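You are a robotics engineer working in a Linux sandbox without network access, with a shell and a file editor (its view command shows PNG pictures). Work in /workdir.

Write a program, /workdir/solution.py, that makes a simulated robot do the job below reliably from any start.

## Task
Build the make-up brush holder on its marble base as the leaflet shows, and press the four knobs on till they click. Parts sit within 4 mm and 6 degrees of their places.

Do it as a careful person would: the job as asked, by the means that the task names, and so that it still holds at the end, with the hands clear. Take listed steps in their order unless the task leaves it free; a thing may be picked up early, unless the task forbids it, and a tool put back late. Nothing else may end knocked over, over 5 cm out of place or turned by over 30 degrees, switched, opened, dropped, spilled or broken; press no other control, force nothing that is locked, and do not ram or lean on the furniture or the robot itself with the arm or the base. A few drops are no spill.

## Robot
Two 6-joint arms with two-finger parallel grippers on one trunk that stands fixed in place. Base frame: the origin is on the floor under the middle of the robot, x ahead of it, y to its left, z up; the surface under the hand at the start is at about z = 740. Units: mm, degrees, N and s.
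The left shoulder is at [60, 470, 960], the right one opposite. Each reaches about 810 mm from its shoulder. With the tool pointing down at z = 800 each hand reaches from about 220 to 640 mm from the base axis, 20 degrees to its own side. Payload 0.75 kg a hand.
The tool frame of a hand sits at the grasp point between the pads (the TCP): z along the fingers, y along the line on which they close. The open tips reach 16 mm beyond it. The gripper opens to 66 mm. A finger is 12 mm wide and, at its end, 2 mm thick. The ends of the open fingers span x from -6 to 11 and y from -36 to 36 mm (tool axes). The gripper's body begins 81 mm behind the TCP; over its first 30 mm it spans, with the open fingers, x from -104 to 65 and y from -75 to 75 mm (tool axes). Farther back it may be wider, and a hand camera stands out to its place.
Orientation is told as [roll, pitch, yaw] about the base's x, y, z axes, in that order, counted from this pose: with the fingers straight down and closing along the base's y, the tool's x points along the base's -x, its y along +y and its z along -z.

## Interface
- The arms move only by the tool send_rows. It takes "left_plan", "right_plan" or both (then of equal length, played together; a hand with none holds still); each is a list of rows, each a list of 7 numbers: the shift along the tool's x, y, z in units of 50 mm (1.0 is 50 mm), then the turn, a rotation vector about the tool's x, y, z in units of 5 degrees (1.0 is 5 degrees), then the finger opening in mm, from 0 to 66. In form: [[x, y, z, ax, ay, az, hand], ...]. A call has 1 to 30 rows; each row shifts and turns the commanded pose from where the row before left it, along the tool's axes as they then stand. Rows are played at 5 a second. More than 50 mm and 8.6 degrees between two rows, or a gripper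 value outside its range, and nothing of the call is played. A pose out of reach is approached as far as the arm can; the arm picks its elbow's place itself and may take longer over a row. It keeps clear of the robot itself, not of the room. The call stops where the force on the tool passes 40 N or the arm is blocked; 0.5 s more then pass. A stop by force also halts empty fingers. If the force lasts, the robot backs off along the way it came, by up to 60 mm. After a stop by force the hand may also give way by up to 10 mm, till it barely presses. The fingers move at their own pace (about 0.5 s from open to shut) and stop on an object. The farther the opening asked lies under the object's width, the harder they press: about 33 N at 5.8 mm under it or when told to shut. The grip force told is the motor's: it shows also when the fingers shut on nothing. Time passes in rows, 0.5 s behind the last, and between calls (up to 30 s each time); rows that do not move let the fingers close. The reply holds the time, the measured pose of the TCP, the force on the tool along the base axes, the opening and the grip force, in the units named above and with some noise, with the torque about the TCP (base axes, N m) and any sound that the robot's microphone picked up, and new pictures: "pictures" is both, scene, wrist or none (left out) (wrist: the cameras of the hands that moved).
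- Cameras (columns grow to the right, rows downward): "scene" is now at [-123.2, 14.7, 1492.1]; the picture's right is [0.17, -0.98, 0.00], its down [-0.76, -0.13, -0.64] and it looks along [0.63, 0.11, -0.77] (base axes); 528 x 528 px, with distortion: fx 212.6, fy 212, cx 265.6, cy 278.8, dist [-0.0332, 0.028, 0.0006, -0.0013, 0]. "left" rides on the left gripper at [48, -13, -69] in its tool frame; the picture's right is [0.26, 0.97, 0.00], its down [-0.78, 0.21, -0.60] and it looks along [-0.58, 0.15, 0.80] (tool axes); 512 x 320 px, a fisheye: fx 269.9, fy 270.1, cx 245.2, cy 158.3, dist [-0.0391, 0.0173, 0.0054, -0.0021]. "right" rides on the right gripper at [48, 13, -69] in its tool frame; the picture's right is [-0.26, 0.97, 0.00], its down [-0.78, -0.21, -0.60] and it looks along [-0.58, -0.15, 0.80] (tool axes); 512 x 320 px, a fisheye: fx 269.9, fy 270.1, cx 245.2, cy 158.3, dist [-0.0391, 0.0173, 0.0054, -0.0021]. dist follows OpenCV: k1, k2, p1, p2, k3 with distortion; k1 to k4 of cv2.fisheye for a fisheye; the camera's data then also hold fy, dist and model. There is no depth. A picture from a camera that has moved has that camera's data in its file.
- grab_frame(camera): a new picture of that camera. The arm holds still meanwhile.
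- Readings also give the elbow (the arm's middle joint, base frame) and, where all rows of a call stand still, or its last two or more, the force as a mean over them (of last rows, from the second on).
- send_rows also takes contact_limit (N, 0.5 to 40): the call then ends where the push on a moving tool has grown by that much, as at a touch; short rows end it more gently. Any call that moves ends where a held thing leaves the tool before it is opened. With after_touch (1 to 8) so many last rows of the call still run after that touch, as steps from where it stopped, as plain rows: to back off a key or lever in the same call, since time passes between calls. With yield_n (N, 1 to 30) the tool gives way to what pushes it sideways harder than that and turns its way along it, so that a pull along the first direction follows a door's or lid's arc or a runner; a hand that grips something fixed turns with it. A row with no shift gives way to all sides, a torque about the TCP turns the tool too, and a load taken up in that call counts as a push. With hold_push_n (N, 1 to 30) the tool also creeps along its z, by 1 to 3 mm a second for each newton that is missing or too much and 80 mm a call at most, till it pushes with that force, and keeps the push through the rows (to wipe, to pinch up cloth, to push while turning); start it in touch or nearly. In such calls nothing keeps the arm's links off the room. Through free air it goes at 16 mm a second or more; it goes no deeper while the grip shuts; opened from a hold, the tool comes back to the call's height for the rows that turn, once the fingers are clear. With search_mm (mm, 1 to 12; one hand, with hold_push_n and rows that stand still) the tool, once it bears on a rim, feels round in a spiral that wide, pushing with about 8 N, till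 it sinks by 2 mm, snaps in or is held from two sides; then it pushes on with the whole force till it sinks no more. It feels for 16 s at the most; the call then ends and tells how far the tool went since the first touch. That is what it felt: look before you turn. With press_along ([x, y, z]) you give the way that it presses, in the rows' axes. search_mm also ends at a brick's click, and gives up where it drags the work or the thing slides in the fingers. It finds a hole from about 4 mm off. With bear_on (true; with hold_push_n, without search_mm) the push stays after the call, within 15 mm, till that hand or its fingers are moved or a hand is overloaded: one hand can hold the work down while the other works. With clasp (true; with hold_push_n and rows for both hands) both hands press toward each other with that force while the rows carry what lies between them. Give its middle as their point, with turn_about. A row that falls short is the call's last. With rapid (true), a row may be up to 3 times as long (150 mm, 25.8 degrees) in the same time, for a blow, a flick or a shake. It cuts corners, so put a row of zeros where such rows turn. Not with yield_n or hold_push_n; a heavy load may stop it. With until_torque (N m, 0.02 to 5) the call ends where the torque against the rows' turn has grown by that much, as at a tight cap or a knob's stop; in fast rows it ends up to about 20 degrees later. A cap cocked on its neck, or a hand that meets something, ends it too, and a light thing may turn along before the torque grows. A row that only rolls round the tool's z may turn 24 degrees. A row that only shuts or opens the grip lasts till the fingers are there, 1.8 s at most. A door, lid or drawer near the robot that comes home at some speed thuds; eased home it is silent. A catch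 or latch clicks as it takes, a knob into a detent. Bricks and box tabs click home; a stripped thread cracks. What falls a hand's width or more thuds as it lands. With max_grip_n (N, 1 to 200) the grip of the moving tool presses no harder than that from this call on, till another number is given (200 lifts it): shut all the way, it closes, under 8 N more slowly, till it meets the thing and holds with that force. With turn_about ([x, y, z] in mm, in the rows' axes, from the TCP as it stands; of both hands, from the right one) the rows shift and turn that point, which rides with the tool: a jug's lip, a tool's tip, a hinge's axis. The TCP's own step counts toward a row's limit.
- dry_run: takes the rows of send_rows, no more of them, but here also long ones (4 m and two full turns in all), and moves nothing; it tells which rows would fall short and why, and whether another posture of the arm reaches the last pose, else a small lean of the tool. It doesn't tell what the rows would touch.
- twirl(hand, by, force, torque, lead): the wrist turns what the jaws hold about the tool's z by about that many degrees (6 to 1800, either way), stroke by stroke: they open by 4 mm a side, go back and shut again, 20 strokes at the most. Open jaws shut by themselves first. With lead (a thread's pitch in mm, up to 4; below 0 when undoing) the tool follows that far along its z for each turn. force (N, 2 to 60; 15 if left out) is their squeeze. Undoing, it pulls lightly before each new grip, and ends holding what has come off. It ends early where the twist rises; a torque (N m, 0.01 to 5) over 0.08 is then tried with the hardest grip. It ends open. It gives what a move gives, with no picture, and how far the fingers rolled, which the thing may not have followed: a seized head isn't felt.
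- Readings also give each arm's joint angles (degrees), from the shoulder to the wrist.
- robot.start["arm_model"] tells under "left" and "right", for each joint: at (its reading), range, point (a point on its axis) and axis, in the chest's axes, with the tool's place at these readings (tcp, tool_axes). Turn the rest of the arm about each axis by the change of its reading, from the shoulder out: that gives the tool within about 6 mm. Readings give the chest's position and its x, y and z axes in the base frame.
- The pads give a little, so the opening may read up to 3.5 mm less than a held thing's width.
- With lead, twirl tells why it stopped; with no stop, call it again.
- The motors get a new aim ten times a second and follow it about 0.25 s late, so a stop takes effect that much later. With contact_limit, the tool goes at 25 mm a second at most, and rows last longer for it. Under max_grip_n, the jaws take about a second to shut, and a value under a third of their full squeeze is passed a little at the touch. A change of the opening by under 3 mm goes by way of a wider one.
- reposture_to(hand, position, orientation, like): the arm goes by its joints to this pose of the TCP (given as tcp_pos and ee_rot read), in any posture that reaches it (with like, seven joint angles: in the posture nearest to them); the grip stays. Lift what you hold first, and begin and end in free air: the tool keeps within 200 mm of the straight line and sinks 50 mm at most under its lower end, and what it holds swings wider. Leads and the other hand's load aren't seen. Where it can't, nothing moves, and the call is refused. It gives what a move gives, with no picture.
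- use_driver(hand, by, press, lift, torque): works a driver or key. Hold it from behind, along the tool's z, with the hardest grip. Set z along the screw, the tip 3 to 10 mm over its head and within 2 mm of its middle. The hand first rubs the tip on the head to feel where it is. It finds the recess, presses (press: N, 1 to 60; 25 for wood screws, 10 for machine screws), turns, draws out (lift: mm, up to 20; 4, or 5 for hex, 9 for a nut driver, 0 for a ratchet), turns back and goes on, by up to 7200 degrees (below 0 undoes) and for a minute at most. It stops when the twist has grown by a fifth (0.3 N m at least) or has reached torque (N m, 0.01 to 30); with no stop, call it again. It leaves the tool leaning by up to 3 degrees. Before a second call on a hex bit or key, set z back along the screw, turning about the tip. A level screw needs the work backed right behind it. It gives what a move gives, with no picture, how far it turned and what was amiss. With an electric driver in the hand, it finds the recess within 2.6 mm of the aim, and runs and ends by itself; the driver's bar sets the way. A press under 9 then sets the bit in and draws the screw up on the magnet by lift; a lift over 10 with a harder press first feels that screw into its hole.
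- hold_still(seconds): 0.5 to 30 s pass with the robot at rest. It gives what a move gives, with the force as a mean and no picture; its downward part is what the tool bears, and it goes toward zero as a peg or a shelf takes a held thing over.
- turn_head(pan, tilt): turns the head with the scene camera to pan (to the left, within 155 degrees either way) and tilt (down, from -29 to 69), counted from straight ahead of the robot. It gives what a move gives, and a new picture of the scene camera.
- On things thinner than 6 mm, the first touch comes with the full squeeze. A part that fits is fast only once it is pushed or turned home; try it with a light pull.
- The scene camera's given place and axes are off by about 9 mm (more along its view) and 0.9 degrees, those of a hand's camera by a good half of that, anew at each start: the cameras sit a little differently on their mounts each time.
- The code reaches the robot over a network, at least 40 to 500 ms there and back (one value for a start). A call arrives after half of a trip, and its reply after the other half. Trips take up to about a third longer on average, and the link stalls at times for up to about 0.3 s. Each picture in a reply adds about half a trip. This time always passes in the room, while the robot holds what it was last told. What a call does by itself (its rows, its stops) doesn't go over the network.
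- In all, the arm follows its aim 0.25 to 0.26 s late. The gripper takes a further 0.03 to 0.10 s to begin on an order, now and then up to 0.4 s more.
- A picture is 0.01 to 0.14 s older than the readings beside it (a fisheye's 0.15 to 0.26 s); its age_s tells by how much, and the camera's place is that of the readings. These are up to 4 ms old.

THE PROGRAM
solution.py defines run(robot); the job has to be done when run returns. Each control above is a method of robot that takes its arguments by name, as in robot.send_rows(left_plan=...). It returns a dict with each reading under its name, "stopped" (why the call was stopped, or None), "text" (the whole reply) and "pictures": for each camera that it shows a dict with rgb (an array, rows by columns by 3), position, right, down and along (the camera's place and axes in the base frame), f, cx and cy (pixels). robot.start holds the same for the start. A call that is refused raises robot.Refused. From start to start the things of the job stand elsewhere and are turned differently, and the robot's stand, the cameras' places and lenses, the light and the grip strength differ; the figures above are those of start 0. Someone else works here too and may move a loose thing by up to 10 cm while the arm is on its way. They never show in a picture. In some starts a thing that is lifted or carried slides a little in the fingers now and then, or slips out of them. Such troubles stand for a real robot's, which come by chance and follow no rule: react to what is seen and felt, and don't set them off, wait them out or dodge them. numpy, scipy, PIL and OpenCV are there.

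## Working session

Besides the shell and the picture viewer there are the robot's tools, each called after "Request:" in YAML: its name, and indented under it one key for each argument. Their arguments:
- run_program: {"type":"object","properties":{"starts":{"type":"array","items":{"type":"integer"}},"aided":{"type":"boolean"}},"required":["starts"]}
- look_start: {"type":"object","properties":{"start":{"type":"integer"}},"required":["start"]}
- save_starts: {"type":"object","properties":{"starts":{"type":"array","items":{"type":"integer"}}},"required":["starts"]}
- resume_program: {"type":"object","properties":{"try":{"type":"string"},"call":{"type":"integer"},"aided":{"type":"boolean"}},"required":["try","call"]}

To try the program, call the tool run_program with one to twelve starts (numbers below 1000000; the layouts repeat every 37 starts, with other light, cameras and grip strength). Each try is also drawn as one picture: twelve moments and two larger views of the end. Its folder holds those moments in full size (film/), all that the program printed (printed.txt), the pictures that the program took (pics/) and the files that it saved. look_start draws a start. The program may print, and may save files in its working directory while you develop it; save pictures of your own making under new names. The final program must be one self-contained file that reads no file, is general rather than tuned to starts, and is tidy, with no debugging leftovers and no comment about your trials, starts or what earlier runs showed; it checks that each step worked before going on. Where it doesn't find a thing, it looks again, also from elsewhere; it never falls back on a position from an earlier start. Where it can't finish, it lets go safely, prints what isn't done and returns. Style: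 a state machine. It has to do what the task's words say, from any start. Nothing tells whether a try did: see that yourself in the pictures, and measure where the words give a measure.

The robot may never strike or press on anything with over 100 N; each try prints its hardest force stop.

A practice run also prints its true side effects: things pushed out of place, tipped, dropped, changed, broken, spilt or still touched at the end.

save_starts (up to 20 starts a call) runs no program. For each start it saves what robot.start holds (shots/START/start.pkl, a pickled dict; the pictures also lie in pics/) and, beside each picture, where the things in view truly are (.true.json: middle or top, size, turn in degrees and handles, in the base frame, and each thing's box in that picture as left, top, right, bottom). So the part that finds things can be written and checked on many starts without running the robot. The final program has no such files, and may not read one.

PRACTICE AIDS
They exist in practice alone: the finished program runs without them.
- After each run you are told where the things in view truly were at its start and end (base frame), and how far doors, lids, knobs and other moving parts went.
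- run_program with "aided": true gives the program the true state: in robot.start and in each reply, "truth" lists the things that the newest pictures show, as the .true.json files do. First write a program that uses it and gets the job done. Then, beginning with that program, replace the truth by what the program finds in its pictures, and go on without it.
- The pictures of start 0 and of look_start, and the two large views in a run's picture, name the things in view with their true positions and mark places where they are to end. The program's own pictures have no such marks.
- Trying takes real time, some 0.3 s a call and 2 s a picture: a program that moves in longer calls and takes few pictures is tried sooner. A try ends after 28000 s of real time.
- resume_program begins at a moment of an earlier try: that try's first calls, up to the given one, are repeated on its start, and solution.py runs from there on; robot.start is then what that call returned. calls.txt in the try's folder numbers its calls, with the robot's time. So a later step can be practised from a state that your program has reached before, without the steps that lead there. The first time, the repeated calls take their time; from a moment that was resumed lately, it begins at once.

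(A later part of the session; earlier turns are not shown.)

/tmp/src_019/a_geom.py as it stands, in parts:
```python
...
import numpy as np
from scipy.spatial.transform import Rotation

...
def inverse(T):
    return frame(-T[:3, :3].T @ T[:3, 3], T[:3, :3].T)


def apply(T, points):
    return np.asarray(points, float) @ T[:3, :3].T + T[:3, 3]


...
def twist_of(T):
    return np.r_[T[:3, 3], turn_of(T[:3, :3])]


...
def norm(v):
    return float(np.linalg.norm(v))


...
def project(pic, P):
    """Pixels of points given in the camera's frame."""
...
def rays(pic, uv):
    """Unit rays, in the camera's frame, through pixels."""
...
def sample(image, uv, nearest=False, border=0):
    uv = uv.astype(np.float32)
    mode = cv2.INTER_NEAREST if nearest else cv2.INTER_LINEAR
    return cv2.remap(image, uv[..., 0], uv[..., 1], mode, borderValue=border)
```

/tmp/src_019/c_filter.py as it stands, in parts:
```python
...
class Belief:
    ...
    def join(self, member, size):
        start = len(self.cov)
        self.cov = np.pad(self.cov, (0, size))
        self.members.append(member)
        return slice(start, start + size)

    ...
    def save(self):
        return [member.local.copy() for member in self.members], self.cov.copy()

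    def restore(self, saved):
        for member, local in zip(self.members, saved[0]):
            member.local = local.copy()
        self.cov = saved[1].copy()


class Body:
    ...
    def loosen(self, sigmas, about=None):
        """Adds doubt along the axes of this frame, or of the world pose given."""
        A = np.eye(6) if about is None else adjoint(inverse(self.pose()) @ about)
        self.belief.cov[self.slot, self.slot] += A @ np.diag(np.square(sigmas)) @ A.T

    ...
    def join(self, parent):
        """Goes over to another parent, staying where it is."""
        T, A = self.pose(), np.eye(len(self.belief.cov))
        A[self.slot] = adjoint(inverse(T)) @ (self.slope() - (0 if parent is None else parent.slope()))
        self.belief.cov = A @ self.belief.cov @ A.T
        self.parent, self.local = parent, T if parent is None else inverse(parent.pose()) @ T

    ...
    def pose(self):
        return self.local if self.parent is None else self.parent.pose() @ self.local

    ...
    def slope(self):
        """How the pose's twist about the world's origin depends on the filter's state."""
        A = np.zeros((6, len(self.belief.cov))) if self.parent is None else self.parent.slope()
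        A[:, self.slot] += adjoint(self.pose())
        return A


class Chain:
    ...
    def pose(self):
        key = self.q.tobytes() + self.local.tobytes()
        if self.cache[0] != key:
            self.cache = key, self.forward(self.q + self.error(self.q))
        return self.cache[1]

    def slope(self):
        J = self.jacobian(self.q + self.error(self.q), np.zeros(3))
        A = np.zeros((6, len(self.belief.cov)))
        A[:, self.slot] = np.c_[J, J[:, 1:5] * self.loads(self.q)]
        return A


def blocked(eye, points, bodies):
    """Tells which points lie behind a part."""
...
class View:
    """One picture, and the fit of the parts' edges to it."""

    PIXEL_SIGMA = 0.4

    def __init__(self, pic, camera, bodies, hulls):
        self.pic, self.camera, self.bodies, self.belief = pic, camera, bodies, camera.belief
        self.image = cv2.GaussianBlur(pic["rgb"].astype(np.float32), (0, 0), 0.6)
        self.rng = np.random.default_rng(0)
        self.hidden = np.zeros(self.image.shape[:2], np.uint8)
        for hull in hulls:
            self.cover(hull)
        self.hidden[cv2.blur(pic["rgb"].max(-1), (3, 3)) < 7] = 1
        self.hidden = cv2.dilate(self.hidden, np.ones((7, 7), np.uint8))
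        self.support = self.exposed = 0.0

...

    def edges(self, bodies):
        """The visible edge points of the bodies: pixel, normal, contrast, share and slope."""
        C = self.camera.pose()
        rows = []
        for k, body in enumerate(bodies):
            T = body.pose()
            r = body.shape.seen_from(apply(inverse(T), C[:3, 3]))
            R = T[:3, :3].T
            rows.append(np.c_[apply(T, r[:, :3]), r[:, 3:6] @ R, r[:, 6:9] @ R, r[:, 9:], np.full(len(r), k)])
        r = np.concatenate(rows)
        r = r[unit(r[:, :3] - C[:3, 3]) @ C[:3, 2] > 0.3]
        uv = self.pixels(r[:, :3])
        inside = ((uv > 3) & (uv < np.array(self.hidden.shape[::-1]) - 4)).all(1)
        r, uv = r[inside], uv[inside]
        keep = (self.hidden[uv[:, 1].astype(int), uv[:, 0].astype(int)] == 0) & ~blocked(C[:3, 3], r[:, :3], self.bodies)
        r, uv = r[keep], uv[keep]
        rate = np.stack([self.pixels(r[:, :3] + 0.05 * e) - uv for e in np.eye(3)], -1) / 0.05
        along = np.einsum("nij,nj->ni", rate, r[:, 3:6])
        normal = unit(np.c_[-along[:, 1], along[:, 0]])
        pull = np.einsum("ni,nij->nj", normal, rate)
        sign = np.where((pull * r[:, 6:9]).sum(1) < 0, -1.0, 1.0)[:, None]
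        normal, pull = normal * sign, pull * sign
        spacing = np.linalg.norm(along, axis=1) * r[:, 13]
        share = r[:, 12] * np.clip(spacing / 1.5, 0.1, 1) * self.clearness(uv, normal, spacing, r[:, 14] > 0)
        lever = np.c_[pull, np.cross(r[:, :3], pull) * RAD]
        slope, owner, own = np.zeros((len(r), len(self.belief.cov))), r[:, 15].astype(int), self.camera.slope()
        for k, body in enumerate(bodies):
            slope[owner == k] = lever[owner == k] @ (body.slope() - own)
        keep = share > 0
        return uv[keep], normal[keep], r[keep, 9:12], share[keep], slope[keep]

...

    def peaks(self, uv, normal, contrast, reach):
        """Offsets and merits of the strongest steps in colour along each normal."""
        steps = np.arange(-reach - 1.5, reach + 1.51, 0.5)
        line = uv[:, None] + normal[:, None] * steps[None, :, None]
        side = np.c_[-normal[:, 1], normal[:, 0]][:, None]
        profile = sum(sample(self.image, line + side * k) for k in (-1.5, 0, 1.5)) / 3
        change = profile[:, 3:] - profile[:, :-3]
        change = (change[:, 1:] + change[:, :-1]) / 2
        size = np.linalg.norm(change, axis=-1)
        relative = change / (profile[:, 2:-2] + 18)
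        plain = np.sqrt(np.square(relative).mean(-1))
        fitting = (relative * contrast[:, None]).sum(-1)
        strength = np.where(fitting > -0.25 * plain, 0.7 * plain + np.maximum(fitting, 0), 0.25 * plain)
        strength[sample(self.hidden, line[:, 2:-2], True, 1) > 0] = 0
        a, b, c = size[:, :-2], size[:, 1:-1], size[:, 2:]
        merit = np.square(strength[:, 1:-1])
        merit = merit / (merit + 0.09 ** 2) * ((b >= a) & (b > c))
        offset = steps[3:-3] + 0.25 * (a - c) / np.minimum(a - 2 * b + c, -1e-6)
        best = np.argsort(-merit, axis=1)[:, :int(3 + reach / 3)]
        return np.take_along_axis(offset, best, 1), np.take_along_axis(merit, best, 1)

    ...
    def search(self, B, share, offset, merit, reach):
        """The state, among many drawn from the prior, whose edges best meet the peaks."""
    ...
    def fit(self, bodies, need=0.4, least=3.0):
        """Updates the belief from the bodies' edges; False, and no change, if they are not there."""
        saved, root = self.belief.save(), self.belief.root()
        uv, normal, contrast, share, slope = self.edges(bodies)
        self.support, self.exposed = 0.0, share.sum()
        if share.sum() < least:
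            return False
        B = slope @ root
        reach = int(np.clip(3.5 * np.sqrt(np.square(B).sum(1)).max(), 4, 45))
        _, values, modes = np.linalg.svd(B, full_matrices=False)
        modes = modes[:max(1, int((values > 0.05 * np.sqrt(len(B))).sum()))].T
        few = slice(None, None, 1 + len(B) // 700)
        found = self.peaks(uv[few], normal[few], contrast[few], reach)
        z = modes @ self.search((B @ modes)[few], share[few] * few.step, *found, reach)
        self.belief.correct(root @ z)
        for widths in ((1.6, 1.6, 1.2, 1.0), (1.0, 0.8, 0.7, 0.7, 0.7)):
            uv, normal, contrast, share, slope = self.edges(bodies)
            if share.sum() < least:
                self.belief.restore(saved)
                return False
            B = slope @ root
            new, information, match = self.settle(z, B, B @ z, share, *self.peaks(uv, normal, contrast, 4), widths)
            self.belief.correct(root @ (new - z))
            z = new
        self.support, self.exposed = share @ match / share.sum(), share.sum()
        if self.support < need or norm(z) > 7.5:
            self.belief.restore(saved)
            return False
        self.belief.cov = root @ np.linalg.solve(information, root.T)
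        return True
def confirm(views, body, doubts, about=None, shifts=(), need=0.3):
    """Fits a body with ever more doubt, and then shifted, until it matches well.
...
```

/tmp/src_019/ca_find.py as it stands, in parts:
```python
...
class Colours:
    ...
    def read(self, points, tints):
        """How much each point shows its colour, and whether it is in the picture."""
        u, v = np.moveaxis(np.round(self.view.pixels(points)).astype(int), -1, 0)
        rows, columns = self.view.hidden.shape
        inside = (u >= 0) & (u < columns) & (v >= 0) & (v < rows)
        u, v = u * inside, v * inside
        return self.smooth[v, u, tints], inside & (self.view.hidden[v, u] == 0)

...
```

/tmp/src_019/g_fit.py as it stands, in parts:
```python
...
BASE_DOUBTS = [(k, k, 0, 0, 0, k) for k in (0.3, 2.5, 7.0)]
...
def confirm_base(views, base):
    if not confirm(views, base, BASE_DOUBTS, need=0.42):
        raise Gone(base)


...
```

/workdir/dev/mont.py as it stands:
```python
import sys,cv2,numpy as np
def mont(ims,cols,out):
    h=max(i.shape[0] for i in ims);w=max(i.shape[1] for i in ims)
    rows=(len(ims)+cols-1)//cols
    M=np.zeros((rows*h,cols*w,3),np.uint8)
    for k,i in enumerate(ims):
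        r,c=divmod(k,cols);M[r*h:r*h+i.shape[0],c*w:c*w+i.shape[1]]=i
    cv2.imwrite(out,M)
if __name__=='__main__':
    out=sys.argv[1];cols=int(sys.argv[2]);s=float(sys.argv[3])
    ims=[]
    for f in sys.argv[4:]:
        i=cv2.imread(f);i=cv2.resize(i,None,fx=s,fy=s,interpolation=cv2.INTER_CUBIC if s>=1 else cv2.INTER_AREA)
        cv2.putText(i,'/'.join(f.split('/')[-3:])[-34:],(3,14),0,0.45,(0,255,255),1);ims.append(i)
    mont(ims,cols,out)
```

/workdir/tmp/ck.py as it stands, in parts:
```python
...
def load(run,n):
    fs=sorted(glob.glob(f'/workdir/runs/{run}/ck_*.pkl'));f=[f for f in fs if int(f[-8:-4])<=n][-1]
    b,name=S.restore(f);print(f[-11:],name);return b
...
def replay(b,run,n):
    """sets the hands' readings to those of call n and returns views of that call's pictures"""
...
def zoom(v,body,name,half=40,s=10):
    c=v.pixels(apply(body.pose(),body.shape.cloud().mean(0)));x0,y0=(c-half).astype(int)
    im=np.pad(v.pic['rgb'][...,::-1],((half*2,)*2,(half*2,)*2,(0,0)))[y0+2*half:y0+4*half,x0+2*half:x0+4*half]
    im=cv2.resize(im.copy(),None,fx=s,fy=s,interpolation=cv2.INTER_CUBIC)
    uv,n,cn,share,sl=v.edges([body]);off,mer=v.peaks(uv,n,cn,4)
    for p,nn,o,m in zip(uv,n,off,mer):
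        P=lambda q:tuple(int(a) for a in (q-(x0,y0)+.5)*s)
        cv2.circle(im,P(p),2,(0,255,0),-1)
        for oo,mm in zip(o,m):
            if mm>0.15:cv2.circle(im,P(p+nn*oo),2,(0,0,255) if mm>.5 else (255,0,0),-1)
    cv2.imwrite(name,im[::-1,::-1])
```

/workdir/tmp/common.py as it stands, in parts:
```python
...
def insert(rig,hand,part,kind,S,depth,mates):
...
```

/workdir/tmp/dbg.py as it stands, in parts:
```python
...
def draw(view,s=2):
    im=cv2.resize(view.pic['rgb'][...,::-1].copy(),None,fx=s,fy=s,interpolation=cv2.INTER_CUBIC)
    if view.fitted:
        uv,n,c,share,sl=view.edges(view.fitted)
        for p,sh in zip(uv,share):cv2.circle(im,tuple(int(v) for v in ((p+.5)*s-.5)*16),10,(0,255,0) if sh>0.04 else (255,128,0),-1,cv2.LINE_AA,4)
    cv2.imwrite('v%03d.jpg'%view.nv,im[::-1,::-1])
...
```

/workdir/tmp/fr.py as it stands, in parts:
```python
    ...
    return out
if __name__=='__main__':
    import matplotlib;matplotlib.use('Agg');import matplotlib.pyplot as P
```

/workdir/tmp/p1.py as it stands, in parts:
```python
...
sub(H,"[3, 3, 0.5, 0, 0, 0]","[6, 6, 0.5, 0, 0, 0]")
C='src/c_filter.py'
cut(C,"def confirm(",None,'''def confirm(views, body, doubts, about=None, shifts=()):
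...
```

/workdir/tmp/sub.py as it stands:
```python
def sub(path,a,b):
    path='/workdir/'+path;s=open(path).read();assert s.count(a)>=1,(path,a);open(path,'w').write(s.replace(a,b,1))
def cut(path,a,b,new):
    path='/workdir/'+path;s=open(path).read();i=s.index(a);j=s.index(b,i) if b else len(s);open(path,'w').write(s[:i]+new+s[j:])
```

View /workdir/tmp/m.png

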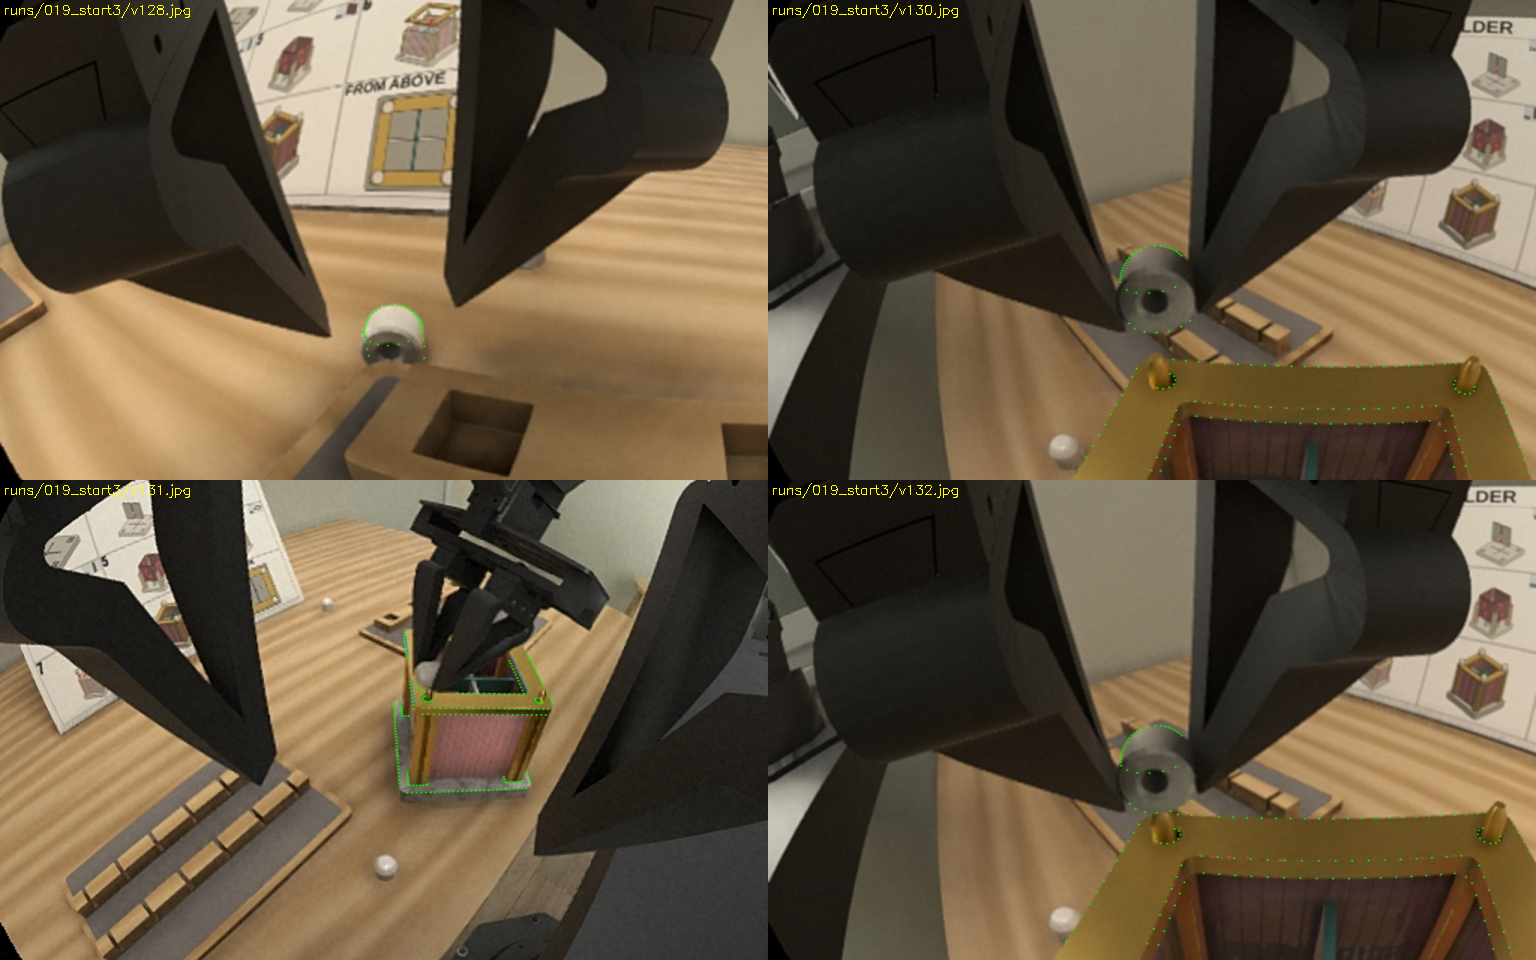

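```bash
cd /workdir; grep -n "note_knobs\|move_knob\|slide_base\|pick knob" runs/019_start3/log.txt | cut -c1-200; ls runs/019_start3 | grep -v "^v\|^ck"; python - <<'E'
import json,glob
for f in sorted(glob.glob('shots/3/pics/*.true.json'))[:1]:
    d=json.load(open(f))
    for t in (d if isinstance(d,list) else d['things']):
        if 'knob' in t['name'] or 'base' in t['name']:print(t)
E
```

```text
7:[6 7s] note_knobs [289. 111.]
10:[9 12s] note_knobs [290. 110.]
13:[13 15s] note_knobs [290. 110.] [ 450. -307.]
14:[16 20s] note_knobs [293. 107.] [ 450. -307.] [571. -42.]
16:[16 20s] pick knob left [292.8 107.4 740. ] tilt 0
18:[33 44s] move_knob [309.1 200.2 740. ]
23:[48 66s] note_knobs [312. 197.] [ 450. -307.] [572. -43.]
24:[48 66s] slide_base left goal [330.  50.] 130
352:[448 689s] pick knob right [571.8 -42.6 740. ] tilt 32
calls.txt
film
film.png
log.pkl
log.txt
pics
printed.txt
solution.py
{'name': 'marble base', 'centre': [436.0, 72.0, 748.0], 'size': [120.0, 120.0, 17.0], 'yaw': -49.0, 'tilt': 0, 'foot_top_z': [740.0, 757.0], 'box': [72, -18, 193, 86]}
{'name': 'pearl knob', 'centre': [294.0, 109.0, 749.0], 'size': [18.0, 18.0, 18.0], 'yaw': 92.0, 'tilt': 0, 'foot_top_z': [740.0, 758.0], 'box': [161, -59, 179, -44]}
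{'name': 'pearl knob', 'centre': [447.0, -299.0, 749.0], 'size': [18.0, 18.0, 18.0], 'yaw': -44.0, 'tilt': 0, 'foot_top_z': [740.0, 758.0], 'box': [-38, 42, -25, 58]}
{'name': 'pearl knob', 'centre': [650.0, -65.0, 749.0], 'size': [18.0, 18.0, 18.0], 'yaw': 28.0, 'tilt': 0, 'foot_top_z': [740.0, 758.0]}
{'name': 'pearl knob', 'centre': [573.0, -41.0, 749.0], 'size': [18.0, 18.0, 18.0], 'yaw': 112.0, 'tilt': 90, 'foot_top_z': [738.0, 760.0]}
```

```bash
cd /workdir; python - <<'E'
import json,glob,os
for s in sorted(os.listdir('shots'),key=int):
    seen={}
    for f in sorted(glob.glob(f'shots/{s}/pics/*.true.json')):
        d=json.load(open(f))
        for t in (d if isinstance(d,list) else d['things']):
            c=t.get('centre') or t.get('top')
            seen[(t['name'],tuple(c))]=t
    print(s,sum('knob' in k[0] for k in seen),[(t['name'],t['centre'],t['tilt'],t['yaw']) for t in seen.values() if t.get('tilt',0)>3 and 'leaflet' not in t['name']])
E
```

```text
0 4 []
1 4 []
2 3 []
3 4 [('pearl knob', [573.0, -41.0, 749.0], 90, 112.0)]
4 3 []
5 3 []
6 4 []
7 4 []
8 4 []
9 3 []
10 4 []
11 2 []
12 3 []
13 4 []
14 3 []
15 4 []
16 3 []
17 4 []
18 4 []
19 4 []
```

```bash
cd /workdir; awk '/\[11[0-9] /{f=1} /\[15[0-9] /{f=0} f' runs/019_start10/log.txt | cut -c1-200 | head -30
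```

```text
[116 166s] == carry
       v31 marbl  l:0.82/25 r:0.69/3; post  l:0.61/12 r:0.50/12;
[119 171s] look [-0.4  0.3 21.5  0.2 -2.5  0.3] [0.4 0.3 0.6]
[119 171s] == seat post 0
[124 175s] hover [ 3.9 -0.3 16.2 -5.8 -6.1  0.3]
[125 177s] press [ 5.8 -1.7 15.1 -6.  -6.4  0.1]
[126 178s] press [ 2.2 -2.  15.  -5.9 -6.7 -0.3]
[127 179s] press [ 1.8 -2.1 14.8 -5.8 -6.7 -0.3]
[128 179s] press [ 1.7 -2.2 14.7 -5.8 -6.7 -0.5]
[129 180s] press [ 1.5 -1.5 14.6 -5.3 -6.7 -0.4]
       v33 marbl  l:0.87/23 r!0.00/2; post  l:0.69/12 r:0.43/9;
[130 181s] look [-0.3 -0.2 12.1 -5.4 -4.7  0.3] [0.5 0.4 0.5]
[130 181s] == seat post 1
[131 183s] press [-0.9 -0.6 12.2 -5.1 -4.5  0. ]
[136 187s] hover [ 1.9 -4.4 14.5 -6.1 -5.8 -0.2]
[137 188s] press [ 4.8 -4.5 16.5 -6.1 -6.5 -0.1]
[138 189s] press [ 4.1 -4.2 21.9 -6.2 -7.  -0. ]
[139 190s] press [ 3.1 -3.6 19.9 -6.2 -6.8 -0.3]
[140 191s] press [ 2.4 -3.  18.5 -6.1 -6.7  0.1]
[141 192s] press [ 0.5 -2.4 15.9 -5.9 -6.5  0. ]
       v35 marbl  l:0.79/24 r!0.00/0; post  l:0.63/12 r:0.41/8;
[142 193s] look [-0.1  0.  15.1 -5.9 -6.4  0.9] [0.6 0.5 0.5]
[142 193s] == seat post 2
[147 198s] hover [ 3.7 -2.1 18.3  5.9 -6.   0.1]
[148 200s] press [ 5.8 -2.2 16.7  5.9 -6.7 -0. ]
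[149 201s] press [ 3.2 -2.8 18.2  5.6 -6.9  0.3]
```

```bash
cd /workdir/tmp; cat > t1.py <<'E'
from ck import *
b=load('019_start10',116)
f=b.fitter
vs=replay(b,'019_start10',119)
confirm_base(vs,b.base)
for k,v in enumerate(vs):
    zoom(v,f.part,'z%d.png'%k,80,5)
    im=cv2.imread('z%d.png'%k);im=np.clip(255*(im/255.)**0.7,0,255).astype(np.uint8);cv2.imwrite('z%d.png'%k,im)
E
python t1.py; cd ..; python dev/mont.py tmp/m.png 2 1 tmp/z0.png tmp/z1.png
```

```text
ck_0116.pkl carry
```

View /workdir/tmp/m.png

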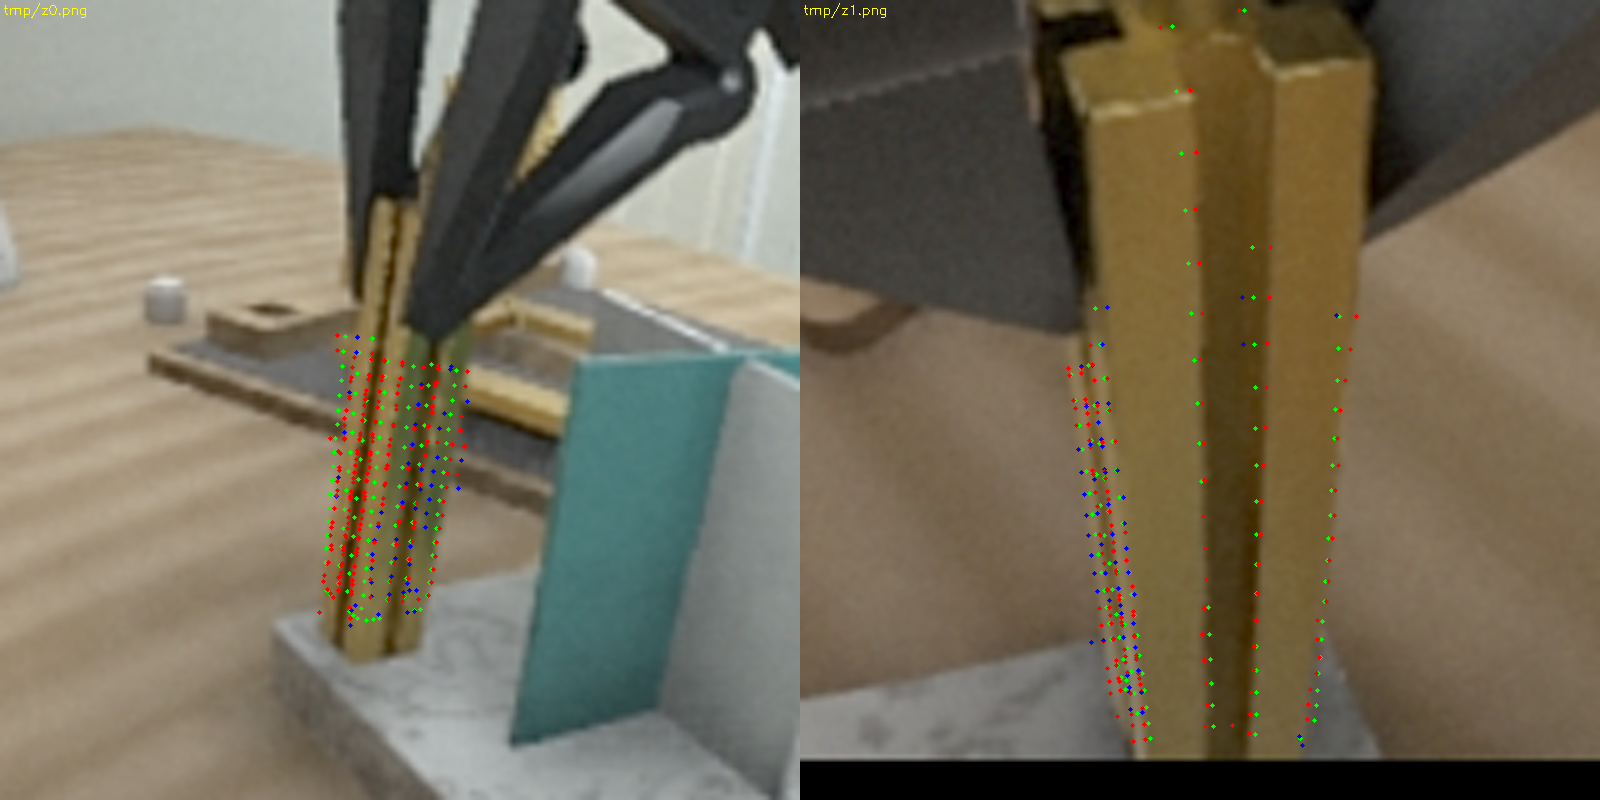

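```bash
cd /workdir; cat > tmp/e1.py <<'E'
import sys;sys.path.insert(0,'/workdir/tmp')
from sub import *
sub('src/a_geom.py','from scipy.spatial.transform','from scipy.spatial import ConvexHull\nfrom scipy.spatial.transform')
cut('src/c_filter.py','''        self.hidden = np.zeros(self.image.shape[:2]''','''    def edges(self''','''        depth = np.where(cv2.blur(pic["rgb"].max(-1), (3, 3)) < 7, 0, self.depth_of(hulls))
        self.depth = cv2.erode(depth, np.ones((7, 7), np.uint8))
        self.hidden = (self.depth < self.FAR).astype(np.uint8)
        self.support = self.exposed = 0.0

    def pixels(self, points):
        return project(self.pic, apply(inverse(self.camera.pose()), points))

    def depth_of(self, hulls):
        """For each pixel, how far away the nearest of the convex pieces is."""
        rows, columns = self.image.shape[:2]
        lines = rays(self.pic, np.dstack(np.meshgrid(np.arange(0.5, columns, 2), np.arange(0.5, rows, 2))))
        depth, into = np.full(len(lines), self.FAR, np.float32), inverse(self.camera.pose())
        for hull in hulls:
            points = apply(into, hull)
            middle = points.mean(0)
            radius = np.linalg.norm(points - middle, axis=1).max()
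            near = np.flatnonzero(np.linalg.norm(np.cross(lines, middle), axis=1) < radius)
            planes = np.unique(ConvexHull(points).equations.round(5), axis=0)
            slant = planes[:, :3] @ lines[near].T + 1e-12
            hit = -planes[:, 3:] / slant
            enter, leave = np.where(slant < 0, hit, 0).max(0), np.where(slant > 0, hit, self.FAR).min(0)
            depth[near] = np.minimum(depth[near], np.where(enter < leave, enter, self.FAR))
        return cv2.resize(depth.reshape(rows // 2, -1), (columns, rows), interpolation=cv2.INTER_NEAREST)

''')
sub('src/c_filter.py','PIXEL_SIGMA = 0.4\n','PIXEL_SIGMA, FAR = 0.4, 5000.0\n')
sub('src/c_filter.py','''        keep = (self.hidden[uv[:, 1].astype(int), uv[:, 0].astype(int)] == 0) & ~blocked(C[:3, 3], r[:, :3], self.bodies)
        r, uv = r[keep], uv[keep]
''','''        front = np.linalg.norm(r[:, :3] - C[:3, 3], axis=1) - 3
        keep = (self.depth[uv[:, 1].astype(int), uv[:, 0].astype(int)] > front) & ~blocked(C[:3, 3], r[:, :3], self.bodies)
        r, uv, front = r[keep], uv[keep], front[keep]
''')
sub('src/c_filter.py','return uv[keep], normal[keep], r[keep, 9:12], share[keep], slope[keep]','return np.c_[uv, normal, r[:, 9:12], front][keep], share[keep], slope[keep]')
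sub('src/c_filter.py','"""The visible edge points of the bodies: pixel, normal, contrast, share and slope."""','"""The visible edge points of the bodies (pixel, normal, contrast, depth), their shares and slopes."""')
sub('src/c_filter.py','''    def peaks(self, uv, normal, contrast, reach):
        """Offsets and merits of the strongest steps in colour along each normal."""
''','''    def peaks(self, marks, reach):
        """Offsets and merits of the strongest steps in colour along each edge point's normal."""
        uv, normal, contrast, depth = np.split(marks, [2, 4, 7], axis=1)
''')
sub('src/c_filter.py','strength[sample(self.hidden, line[:, 2:-2], True, 1) > 0] = 0','strength[sample(self.depth, line[:, 2:-2], True) < depth] = 0')
sub('src/c_filter.py','''        uv, normal, contrast, share, slope = self.edges(bodies)
        self.support''','''        marks, share, slope = self.edges(bodies)
        self.support''')
sub('src/c_filter.py','''        found = self.peaks(uv[few], normal[few], contrast[few], reach)
        z = modes @ self.search((B @ modes)[few], share[few] * few.step, *found, reach)''','''        z = modes @ self.search((B @ modes)[few], share[few] * few.step, *self.peaks(marks[few], reach), reach)''')
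sub('src/c_filter.py','uv, normal, contrast, share, slope = self.edges(bodies)','marks, share, slope = self.edges(bodies)')
sub('src/c_filter.py','*self.peaks(uv, normal, contrast, 4)','*self.peaks(marks, 4)')
sub('tmp/dbg.py','''        uv,n,c,share,sl=view.edges(view.fitted)
''','''        uv,share,sl=view.edges(view.fitted);uv=uv[:,:2]
''')
sub('tmp/ck.py','uv,n,cn,share,sl=v.edges([body]);off,mer=v.peaks(uv,n,cn,4)','m,share,sl=v.edges([body]);off,mer=v.peaks(m,4);uv,n=m[:,:2],m[:,2:4]')
sub('tmp/ck.py',"cv2.imwrite(name,im[::-1,::-1])","cv2.imwrite(name,(255*(im[::-1,::-1]/255.)**.75).astype(np.uint8))")
E
python tmp/e1.py; python dev/build.py tmp/dbg.py; cd tmp; cat > t2.py <<'E'
from ck import *
import re,time
# in-hand fits at every first look after a pick
def cases(run):
    L=open(f'/workdir/runs/{run}/log.txt').read().split('\n');out=[]
    for i,l in enumerate(L):
        if '== carry' in l:
            n=int(l[1:].split()[0])
            m=[x for x in L[i+1:i+4] if '] look' in x]
            if m:out.append((n,int(m[0][1:].split()[0])))
    return out
def quiet(run,n):
    b,name=S.restore(f'/workdir/runs/{run}/ck_{n:04d}.pkl');return b
if __name__=='__main__':
  for run in sys.argv[2:]:
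    for n,m in cases(run):
        b=quiet(run,n);f=b.fitter
        if f.kind.name.split()[-1] not in sys.argv[1]:continue
        t=time.process_time();vs=replay(b,run,m);t=time.process_time()-t
        if len(vs)<2:continue
        if f.hand.side=='left':vs=vs[::-1]
        confirm(vs,b.base,BASE_DOUBTS,need=.42)
        s=b.rig.belief.save();L0=f.part.local.copy();o=[]
        for order in (vs,vs[::-1]):
          for k in (2,8):
            b.rig.belief.restore(s);f.part.loosen((k,.1,k,.2,min(k,4)+.2,.2),f.hand.pose())
            ok=[v.fit([f.part],.3) for v in order]
            d=twist_of(inverse(L0)@f.part.local)
            o.append('%5.1f %4.1f %.2f/%2d %.2f/%2d'%(d[2],norm(d[3:]),vs[0].support,vs[0].exposed,vs[1].support,vs[1].exposed))
        print(run[9:],m,f.kind.name[:4],' | '.join(o))
E
python t2.py post 019_start10 019_start1 019_start8 019_start3 019_start4 019_start11 019_start19
```

```text
10 119 post  -2.6  1.7 0.49/18 0.47/14 | -13.3  3.2 0.68/15 0.61/15 |  -1.8  3.0 0.60/16 0.49/15 |  -4.2  3.1 0.61/16 0.54/14
10 286 post   0.1  1.0 0.75/19 0.61/13 |   0.1  1.0 0.75/19 0.61/13 |  -0.0  1.0 0.73/19 0.61/13 |  -0.0  1.0 0.73/19 0.62/13
10 313 post   0.2  0.7 0.75/ 7 0.65/18 |   0.2  0.7 0.76/ 7 0.65/18 |   0.5  0.9 0.72/ 7 0.65/19 |   0.2  0.7 0.75/ 7 0.65/18
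10 364 post   0.8  0.6 0.59/ 7 0.64/20 |   0.8  0.6 0.60/ 7 0.64/20 |   0.9  0.8 0.58/ 7 0.67/20 |   0.8  0.6 0.57/ 7 0.63/20
1 118 post  -0.1  0.5 0.74/18 0.61/13 |  -0.1  0.5 0.74/17 0.61/13 |  -0.2  0.6 0.75/19 0.58/14 |  -0.2  0.6 0.75/19 0.58/14
1 162 post   0.5  0.6 0.64/15 0.63/12 |   0.5  0.6 0.64/15 0.63/12 |   0.4  0.6 0.62/15 0.64/13 |   0.4  0.6 0.63/15 0.64/13
1 220 post   0.7  0.3 0.69/13 0.64/19 |   0.7  0.3 0.69/13 0.64/19 |   0.7  0.3 0.68/13 0.63/19 |   0.7  0.3 0.68/13 0.63/19
1 267 post   0.3  0.3 0.77/ 6 0.66/19 |   0.3  0.8 0.75/ 6 0.69/19 |   0.3  0.8 0.73/ 6 0.68/19 |   0.3  0.8 0.73/ 6 0.69/19
8 135 post   0.1  0.8 0.75/24 0.63/15 |   0.2  0.8 0.75/24 0.62/15 |   0.1  0.6 0.73/24 0.65/15 |   0.1  0.6 0.73/24 0.65/15
8 202 post   0.6  0.5 0.74/20 0.60/16 |   0.6  0.5 0.73/19 0.60/16 |   0.5  0.6 0.75/20 0.61/16 |   0.5  0.5 0.73/20 0.61/16
8 231 post   0.6  0.3 0.80/ 5 0.68/20 |   0.6  0.3 0.80/ 5 0.68/20 |   0.6  0.5 0.77/ 5 0.68/20 |   0.6  0.5 0.77/ 5 0.68/20
8 259 post   0.7  0.4 0.70/19 0.66/20 |   0.7  0.4 0.69/18 0.65/20 |   0.7  0.4 0.71/19 0.65/20 |   0.7  0.4 0.70/19 0.66/20
3 136 post   0.2  0.7 0.83/14 0.64/19 |   0.2  0.8 0.83/15 0.63/19 |   0.4  0.2 0.77/14 0.72/18 |   0.5  0.2 0.78/14 0.71/19
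3 164 post   0.6  0.9 0.74/13 0.69/20 |   0.6  0.9 0.73/13 0.69/20 |   0.5  0.5 0.71/13 0.72/20 |   0.5  0.6 0.71/13 0.71/20
3 189 post  -0.1  0.9 0.80/16 0.63/20 |  -0.2  0.9 0.79/17 0.63/20 |  -0.1  1.2 0.78/17 0.64/20 |  -0.1  1.2 0.78/17 0.64/20
3 252 post   0.2  0.4 0.67/ 7 0.66/19 |   0.2  0.4 0.66/ 7 0.66/19 |   0.2  0.4 0.63/ 7 0.66/19 |  -0.3  1.1 0.62/ 7 0.64/19
4 162 post   0.2  1.8 0.55/19 0.71/16 |   0.2  1.8 0.55/19 0.71/16 |   0.2  1.7 0.56/18 0.71/16 |   0.2  1.7 0.55/18 0.70/16
4 192 post  -0.1  0.4 0.61/23 0.67/18 |  -0.1  0.4 0.61/23 0.67/18 |  -0.1  0.5 0.60/23 0.68/18 |  -0.1  0.4 0.60/23 0.68/18
4 221 post   3.8  3.0 0.62/ 7 0.40/20 | -14.9  2.7 0.69/ 9 0.71/20 |   2.8  2.0 0.54/ 7 0.38/20 | -15.0  2.9 0.65/ 9 0.72/20
4 265 post   0.1  0.9 0.60/ 9 0.68/20 |   0.1  0.9 0.60/ 9 0.68/20 |  -0.1  1.2 0.56/ 9 0.69/20 |  -0.1  1.3 0.56/ 9 0.69/20
11 111 post   0.2  0.2 0.80/12 0.69/16 |   0.2  0.2 0.80/12 0.69/16 |   0.2  0.3 0.78/12 0.76/16 |   0.2  0.3 0.78/12 0.76/16
11 140 post   2.6  0.8 0.80/19 0.63/20 |   2.6  0.8 0.80/19 0.63/20 |   0.3  0.6 0.68/19 0.74/19 |   0.4  0.6 0.68/19 0.74/19
11 175 post   0.4  0.7 0.79/ 9 0.70/20 |   0.5  0.7 0.79/ 9 0.70/20 |   0.4  0.3 0.68/ 9 0.73/20 |   0.4  0.3 0.68/ 9 0.73/20
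11 233 post   1.1  0.5 0.69/ 8 0.68/19 |   1.1  0.5 0.70/ 8 0.68/19 |   1.1  0.5 0.70/ 8 0.67/19 |   1.1  0.5 0.70/ 8 0.67/19
19 107 post   0.5  1.1 0.70/ 7 0.66/17 |   0.5  1.1 0.70/ 6 0.66/17 |   0.5  1.0 0.69/ 7 0.66/17 |   0.5  1.1 0.69/ 7 0.66/17
19 150 post   0.4  0.7 0.68/22 0.69/15 |   0.4  0.7 0.68/22 0.69/15 |   0.4  0.8 0.67/23 0.71/16 |   0.4  0.8 0.67/23 0.71/16
19 197 post   0.4  0.8 0.74/18 0.68/19 |   0.4  0.8 0.73/18 0.68/19 |   0.4  0.8 0.73/18 0.68/19 |   0.4  0.8 0.74/18 0.68/19
19 236 post   0.6  0.5 0.60/ 7 0.72/19 |   0.6  0.5 0.60/ 7 0.72/19 |   0.5  0.5 0.59/ 8 0.71/19 |   0.5  0.5 0.59/ 8 0.72/19
```

```bash
cd /workdir; awk '/\[118 /{f=1} /\[21[0-9] /{f=0} f' runs/019_start1/log.txt | grep -v "^  *v\|== [cspf][hule][erat]" | cut -c1-100 | head -90
```

```text
[118 198s] look [-5.9 -0.7 20.4 -0.6  1.1  0.4] [1.  0.5 0.8]
[120 201s] hover [ 2.9 -3.1 16.5 -5.9 -6.1 -0.2]
[121 202s] press [ 2.9 -2.9 10.6 -6.2 -6.   0.1]
[122 204s] press [ 2.1 -0.2 10.6 -5.9 -6.3  0.1]
[123 204s] press [ 2.3 -0.1 10.7 -6.2 -6.6  0.2]
[124 205s] press [ 1.8  0.  10.3 -6.6 -6.4  1. ]
[125 206s] press [ 1.2  0.6 10.2 -6.5 -6.3  0.9]
[126 207s] look [ 1.8  0.1 11.3 -6.9 -7.3  1.2] [0.9 0.5 0.6]
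[127 209s] press [ 1.2  1.3 15.4 -6.9 -7.   1.5]
[129 210s] hover [ 2.7 -2.8 15.7 -5.8 -5.8 -0.1]
[130 212s] press [ 4.1 -2.6 11.6 -6.  -6.1  0.1]
[131 213s] press [ 2.3  0.3 11.3 -6.1 -6.5  0.2]
[132 214s] press [ 1.9  0.2 11.3 -6.1 -6.4  0.3]
[133 215s] press [ 1.6  0.2 11.2 -6.2 -6.4  0.4]
[134 216s] press [ 1.2  0.1 11.3 -6.2 -6.3  0.2]
[135 217s] look [ 1.7 -0.1 11.4 -6.4 -6.9  0.3] [0.9 0.4 0.6]
[136 218s] press [ 2.4  0.1 17.2 -6.5 -7.1  0.3]
[138 221s] hover [ 2.7  1.8 15.2  5.8 -5.9  0.3]
[139 222s] press [ 4.8  2.8 11.5  6.  -6.4  0.3]
[140 223s] press [ 0.7 -1.1 11.5  6.2 -6.3 -0.1]
[141 224s] press [-1.3 -1.2  8.8  6.1 -6.   0.1]
[142 226s] press [-0.9 -1.4  5.1  3.4 -3.  -0.1]
[143 229s] press [-0.6 -1.2 -0.4  0.1  0.  -0. ]
[144 230s] look [ 0.1 -0.3 -0.6  0.4 -0.8 -0.2] [1.  0.5 0.8]
[144 230s] == release post 3
   left at [-0.  -0.1  0.2 -0.3 -0.5  0. ]
[149 237s] pick post right [490.3 -81.4 752.2] tilt 32
[159 253s] == carry
[162 258s] look [-5.  -0.5 19.4 -0.6  1.1 -0.1] [0.5 0.6 0.5]
[164 260s] hover [ 3.3 -2.5 15.3 -6.  -6.   0.3]
[165 262s] press [ 4.9 -3.1 11.9 -6.1 -6.4  0.2]
[166 263s] press [ 2.2  0.1 11.5 -6.1 -6.3 -0.1]
[167 264s] press [ 1.6 -0.  11.4 -6.  -6.4  0. ]
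[168 265s] press [ 1.6 -0.1 11.5 -6.  -6.5  0. ]
[169 266s] press [ 1.6 -0.1 11.4 -5.9 -6.5 -0. ]
[170 267s] look [ 1.5 -0.4 11.6 -5.9 -6.3  0. ] [0.6 0.6 0.5]
[171 268s] press [ 2.8 -0.1 17.9 -5.9 -6.7 -0.1]
[172 269s] hover [ 3.4 -2.2 15.7 -6.  -5.8  0.1]
[173 271s] press [ 4.  -3.  12.1 -6.1 -6.3 -0. ]
[174 272s] press [ 0.9 -0.2 11.5 -5.9 -6.3 -0.4]
[175 272s] press [ 0.9 -0.2 11.4 -6.1 -6.3  0.3]
[176 273s] press [ 1.1 -0.3 11.3 -6.  -6.5 -0.1]
[177 274s] press [ 0.8 -0.2 11.2 -5.7 -6.4 -0.1]
[178 275s] look [ 1.1 -0.4 11.3 -5.8 -6.6  0.1] [0.6 0.6 0.5]
[179 277s] press [ 1.9  0.9 18.7 -5.6 -6.9  0.1]
[180 278s] hover [ 3.9  1.4 16.2  5.7 -6.   0.4]
[181 280s] press [ 3.2  1.4 11.8  6.1 -6.1 -0.2]
[182 281s] press [ 1.4 -0.9 11.4  5.8 -6.4  0. ]
[183 282s] press [ 1.1 -1.  11.4  5.9 -6.4 -0.1]
[184 283s] press [ 0.9 -1.3 11.4  5.8 -6.3 -0.1]
[185 284s] press [ 0.7 -1.7 11.3  5.9 -6.3 -0. ]
[186 285s] look [ 1.5 -1.2 11.5  6.4 -7.4 -0.2] [0.5 0.6 0.4]
[187 286s] press [ 4.  -0.1 20.9  6.5 -8.1 -0.2]
[189 288s] hover [ 3.8  4.1 16.1  5.8 -6.1 -0. ]
[190 290s] press [ 5.4  3.6 11.9  5.8 -6.4 -0.2]
[191 291s] press [ 1.3 -0.4 11.5  5.9 -6.4 -0. ]
[192 292s] press [ 1.3 -0.8 11.6  5.8 -6.5  0.2]
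[193 293s] press [ 1.5 -1.2 11.5  6.  -6.5 -0.2]
[194 294s] press [ 1.6 -1.5 11.5  6.  -6.2 -0.1]
[195 294s] look [ 1.5 -1.2 11.6  6.2 -6.2 -0.2] [0.5 0.6 0.4]
[196 296s] press [ 2.9 -1.  19.7  6.3 -6.6 -0.3]
[197 297s] hover [ 1.5  2.8 15.9  6.1 -6.  -0.3]
[198 298s] press [ 3.3  2.5 12.1  5.9 -6.3  0.1]
[199 299s] press [-0.4 -0.8 10.3  6.  -6.2  0.1]
[200 302s] press [ 0.  -0.9  6.7  3.2 -3.4 -0.1]
[201 304s] press [ 0.4 -1.3 -0.4  0.1 -0.3 -0.2]
[202 305s] look [ 0.1 -1.3 -1.   0.1 -0.2 -0.4] [0.6 0.7 0.6]
[202 305s] == release post 5
   left at [ 0.2 -0.2 -0.2  0.2 -0.2 -0.3]
[207 312s] pick post right [ 491.8 -136.8  752.5] tilt 15
```

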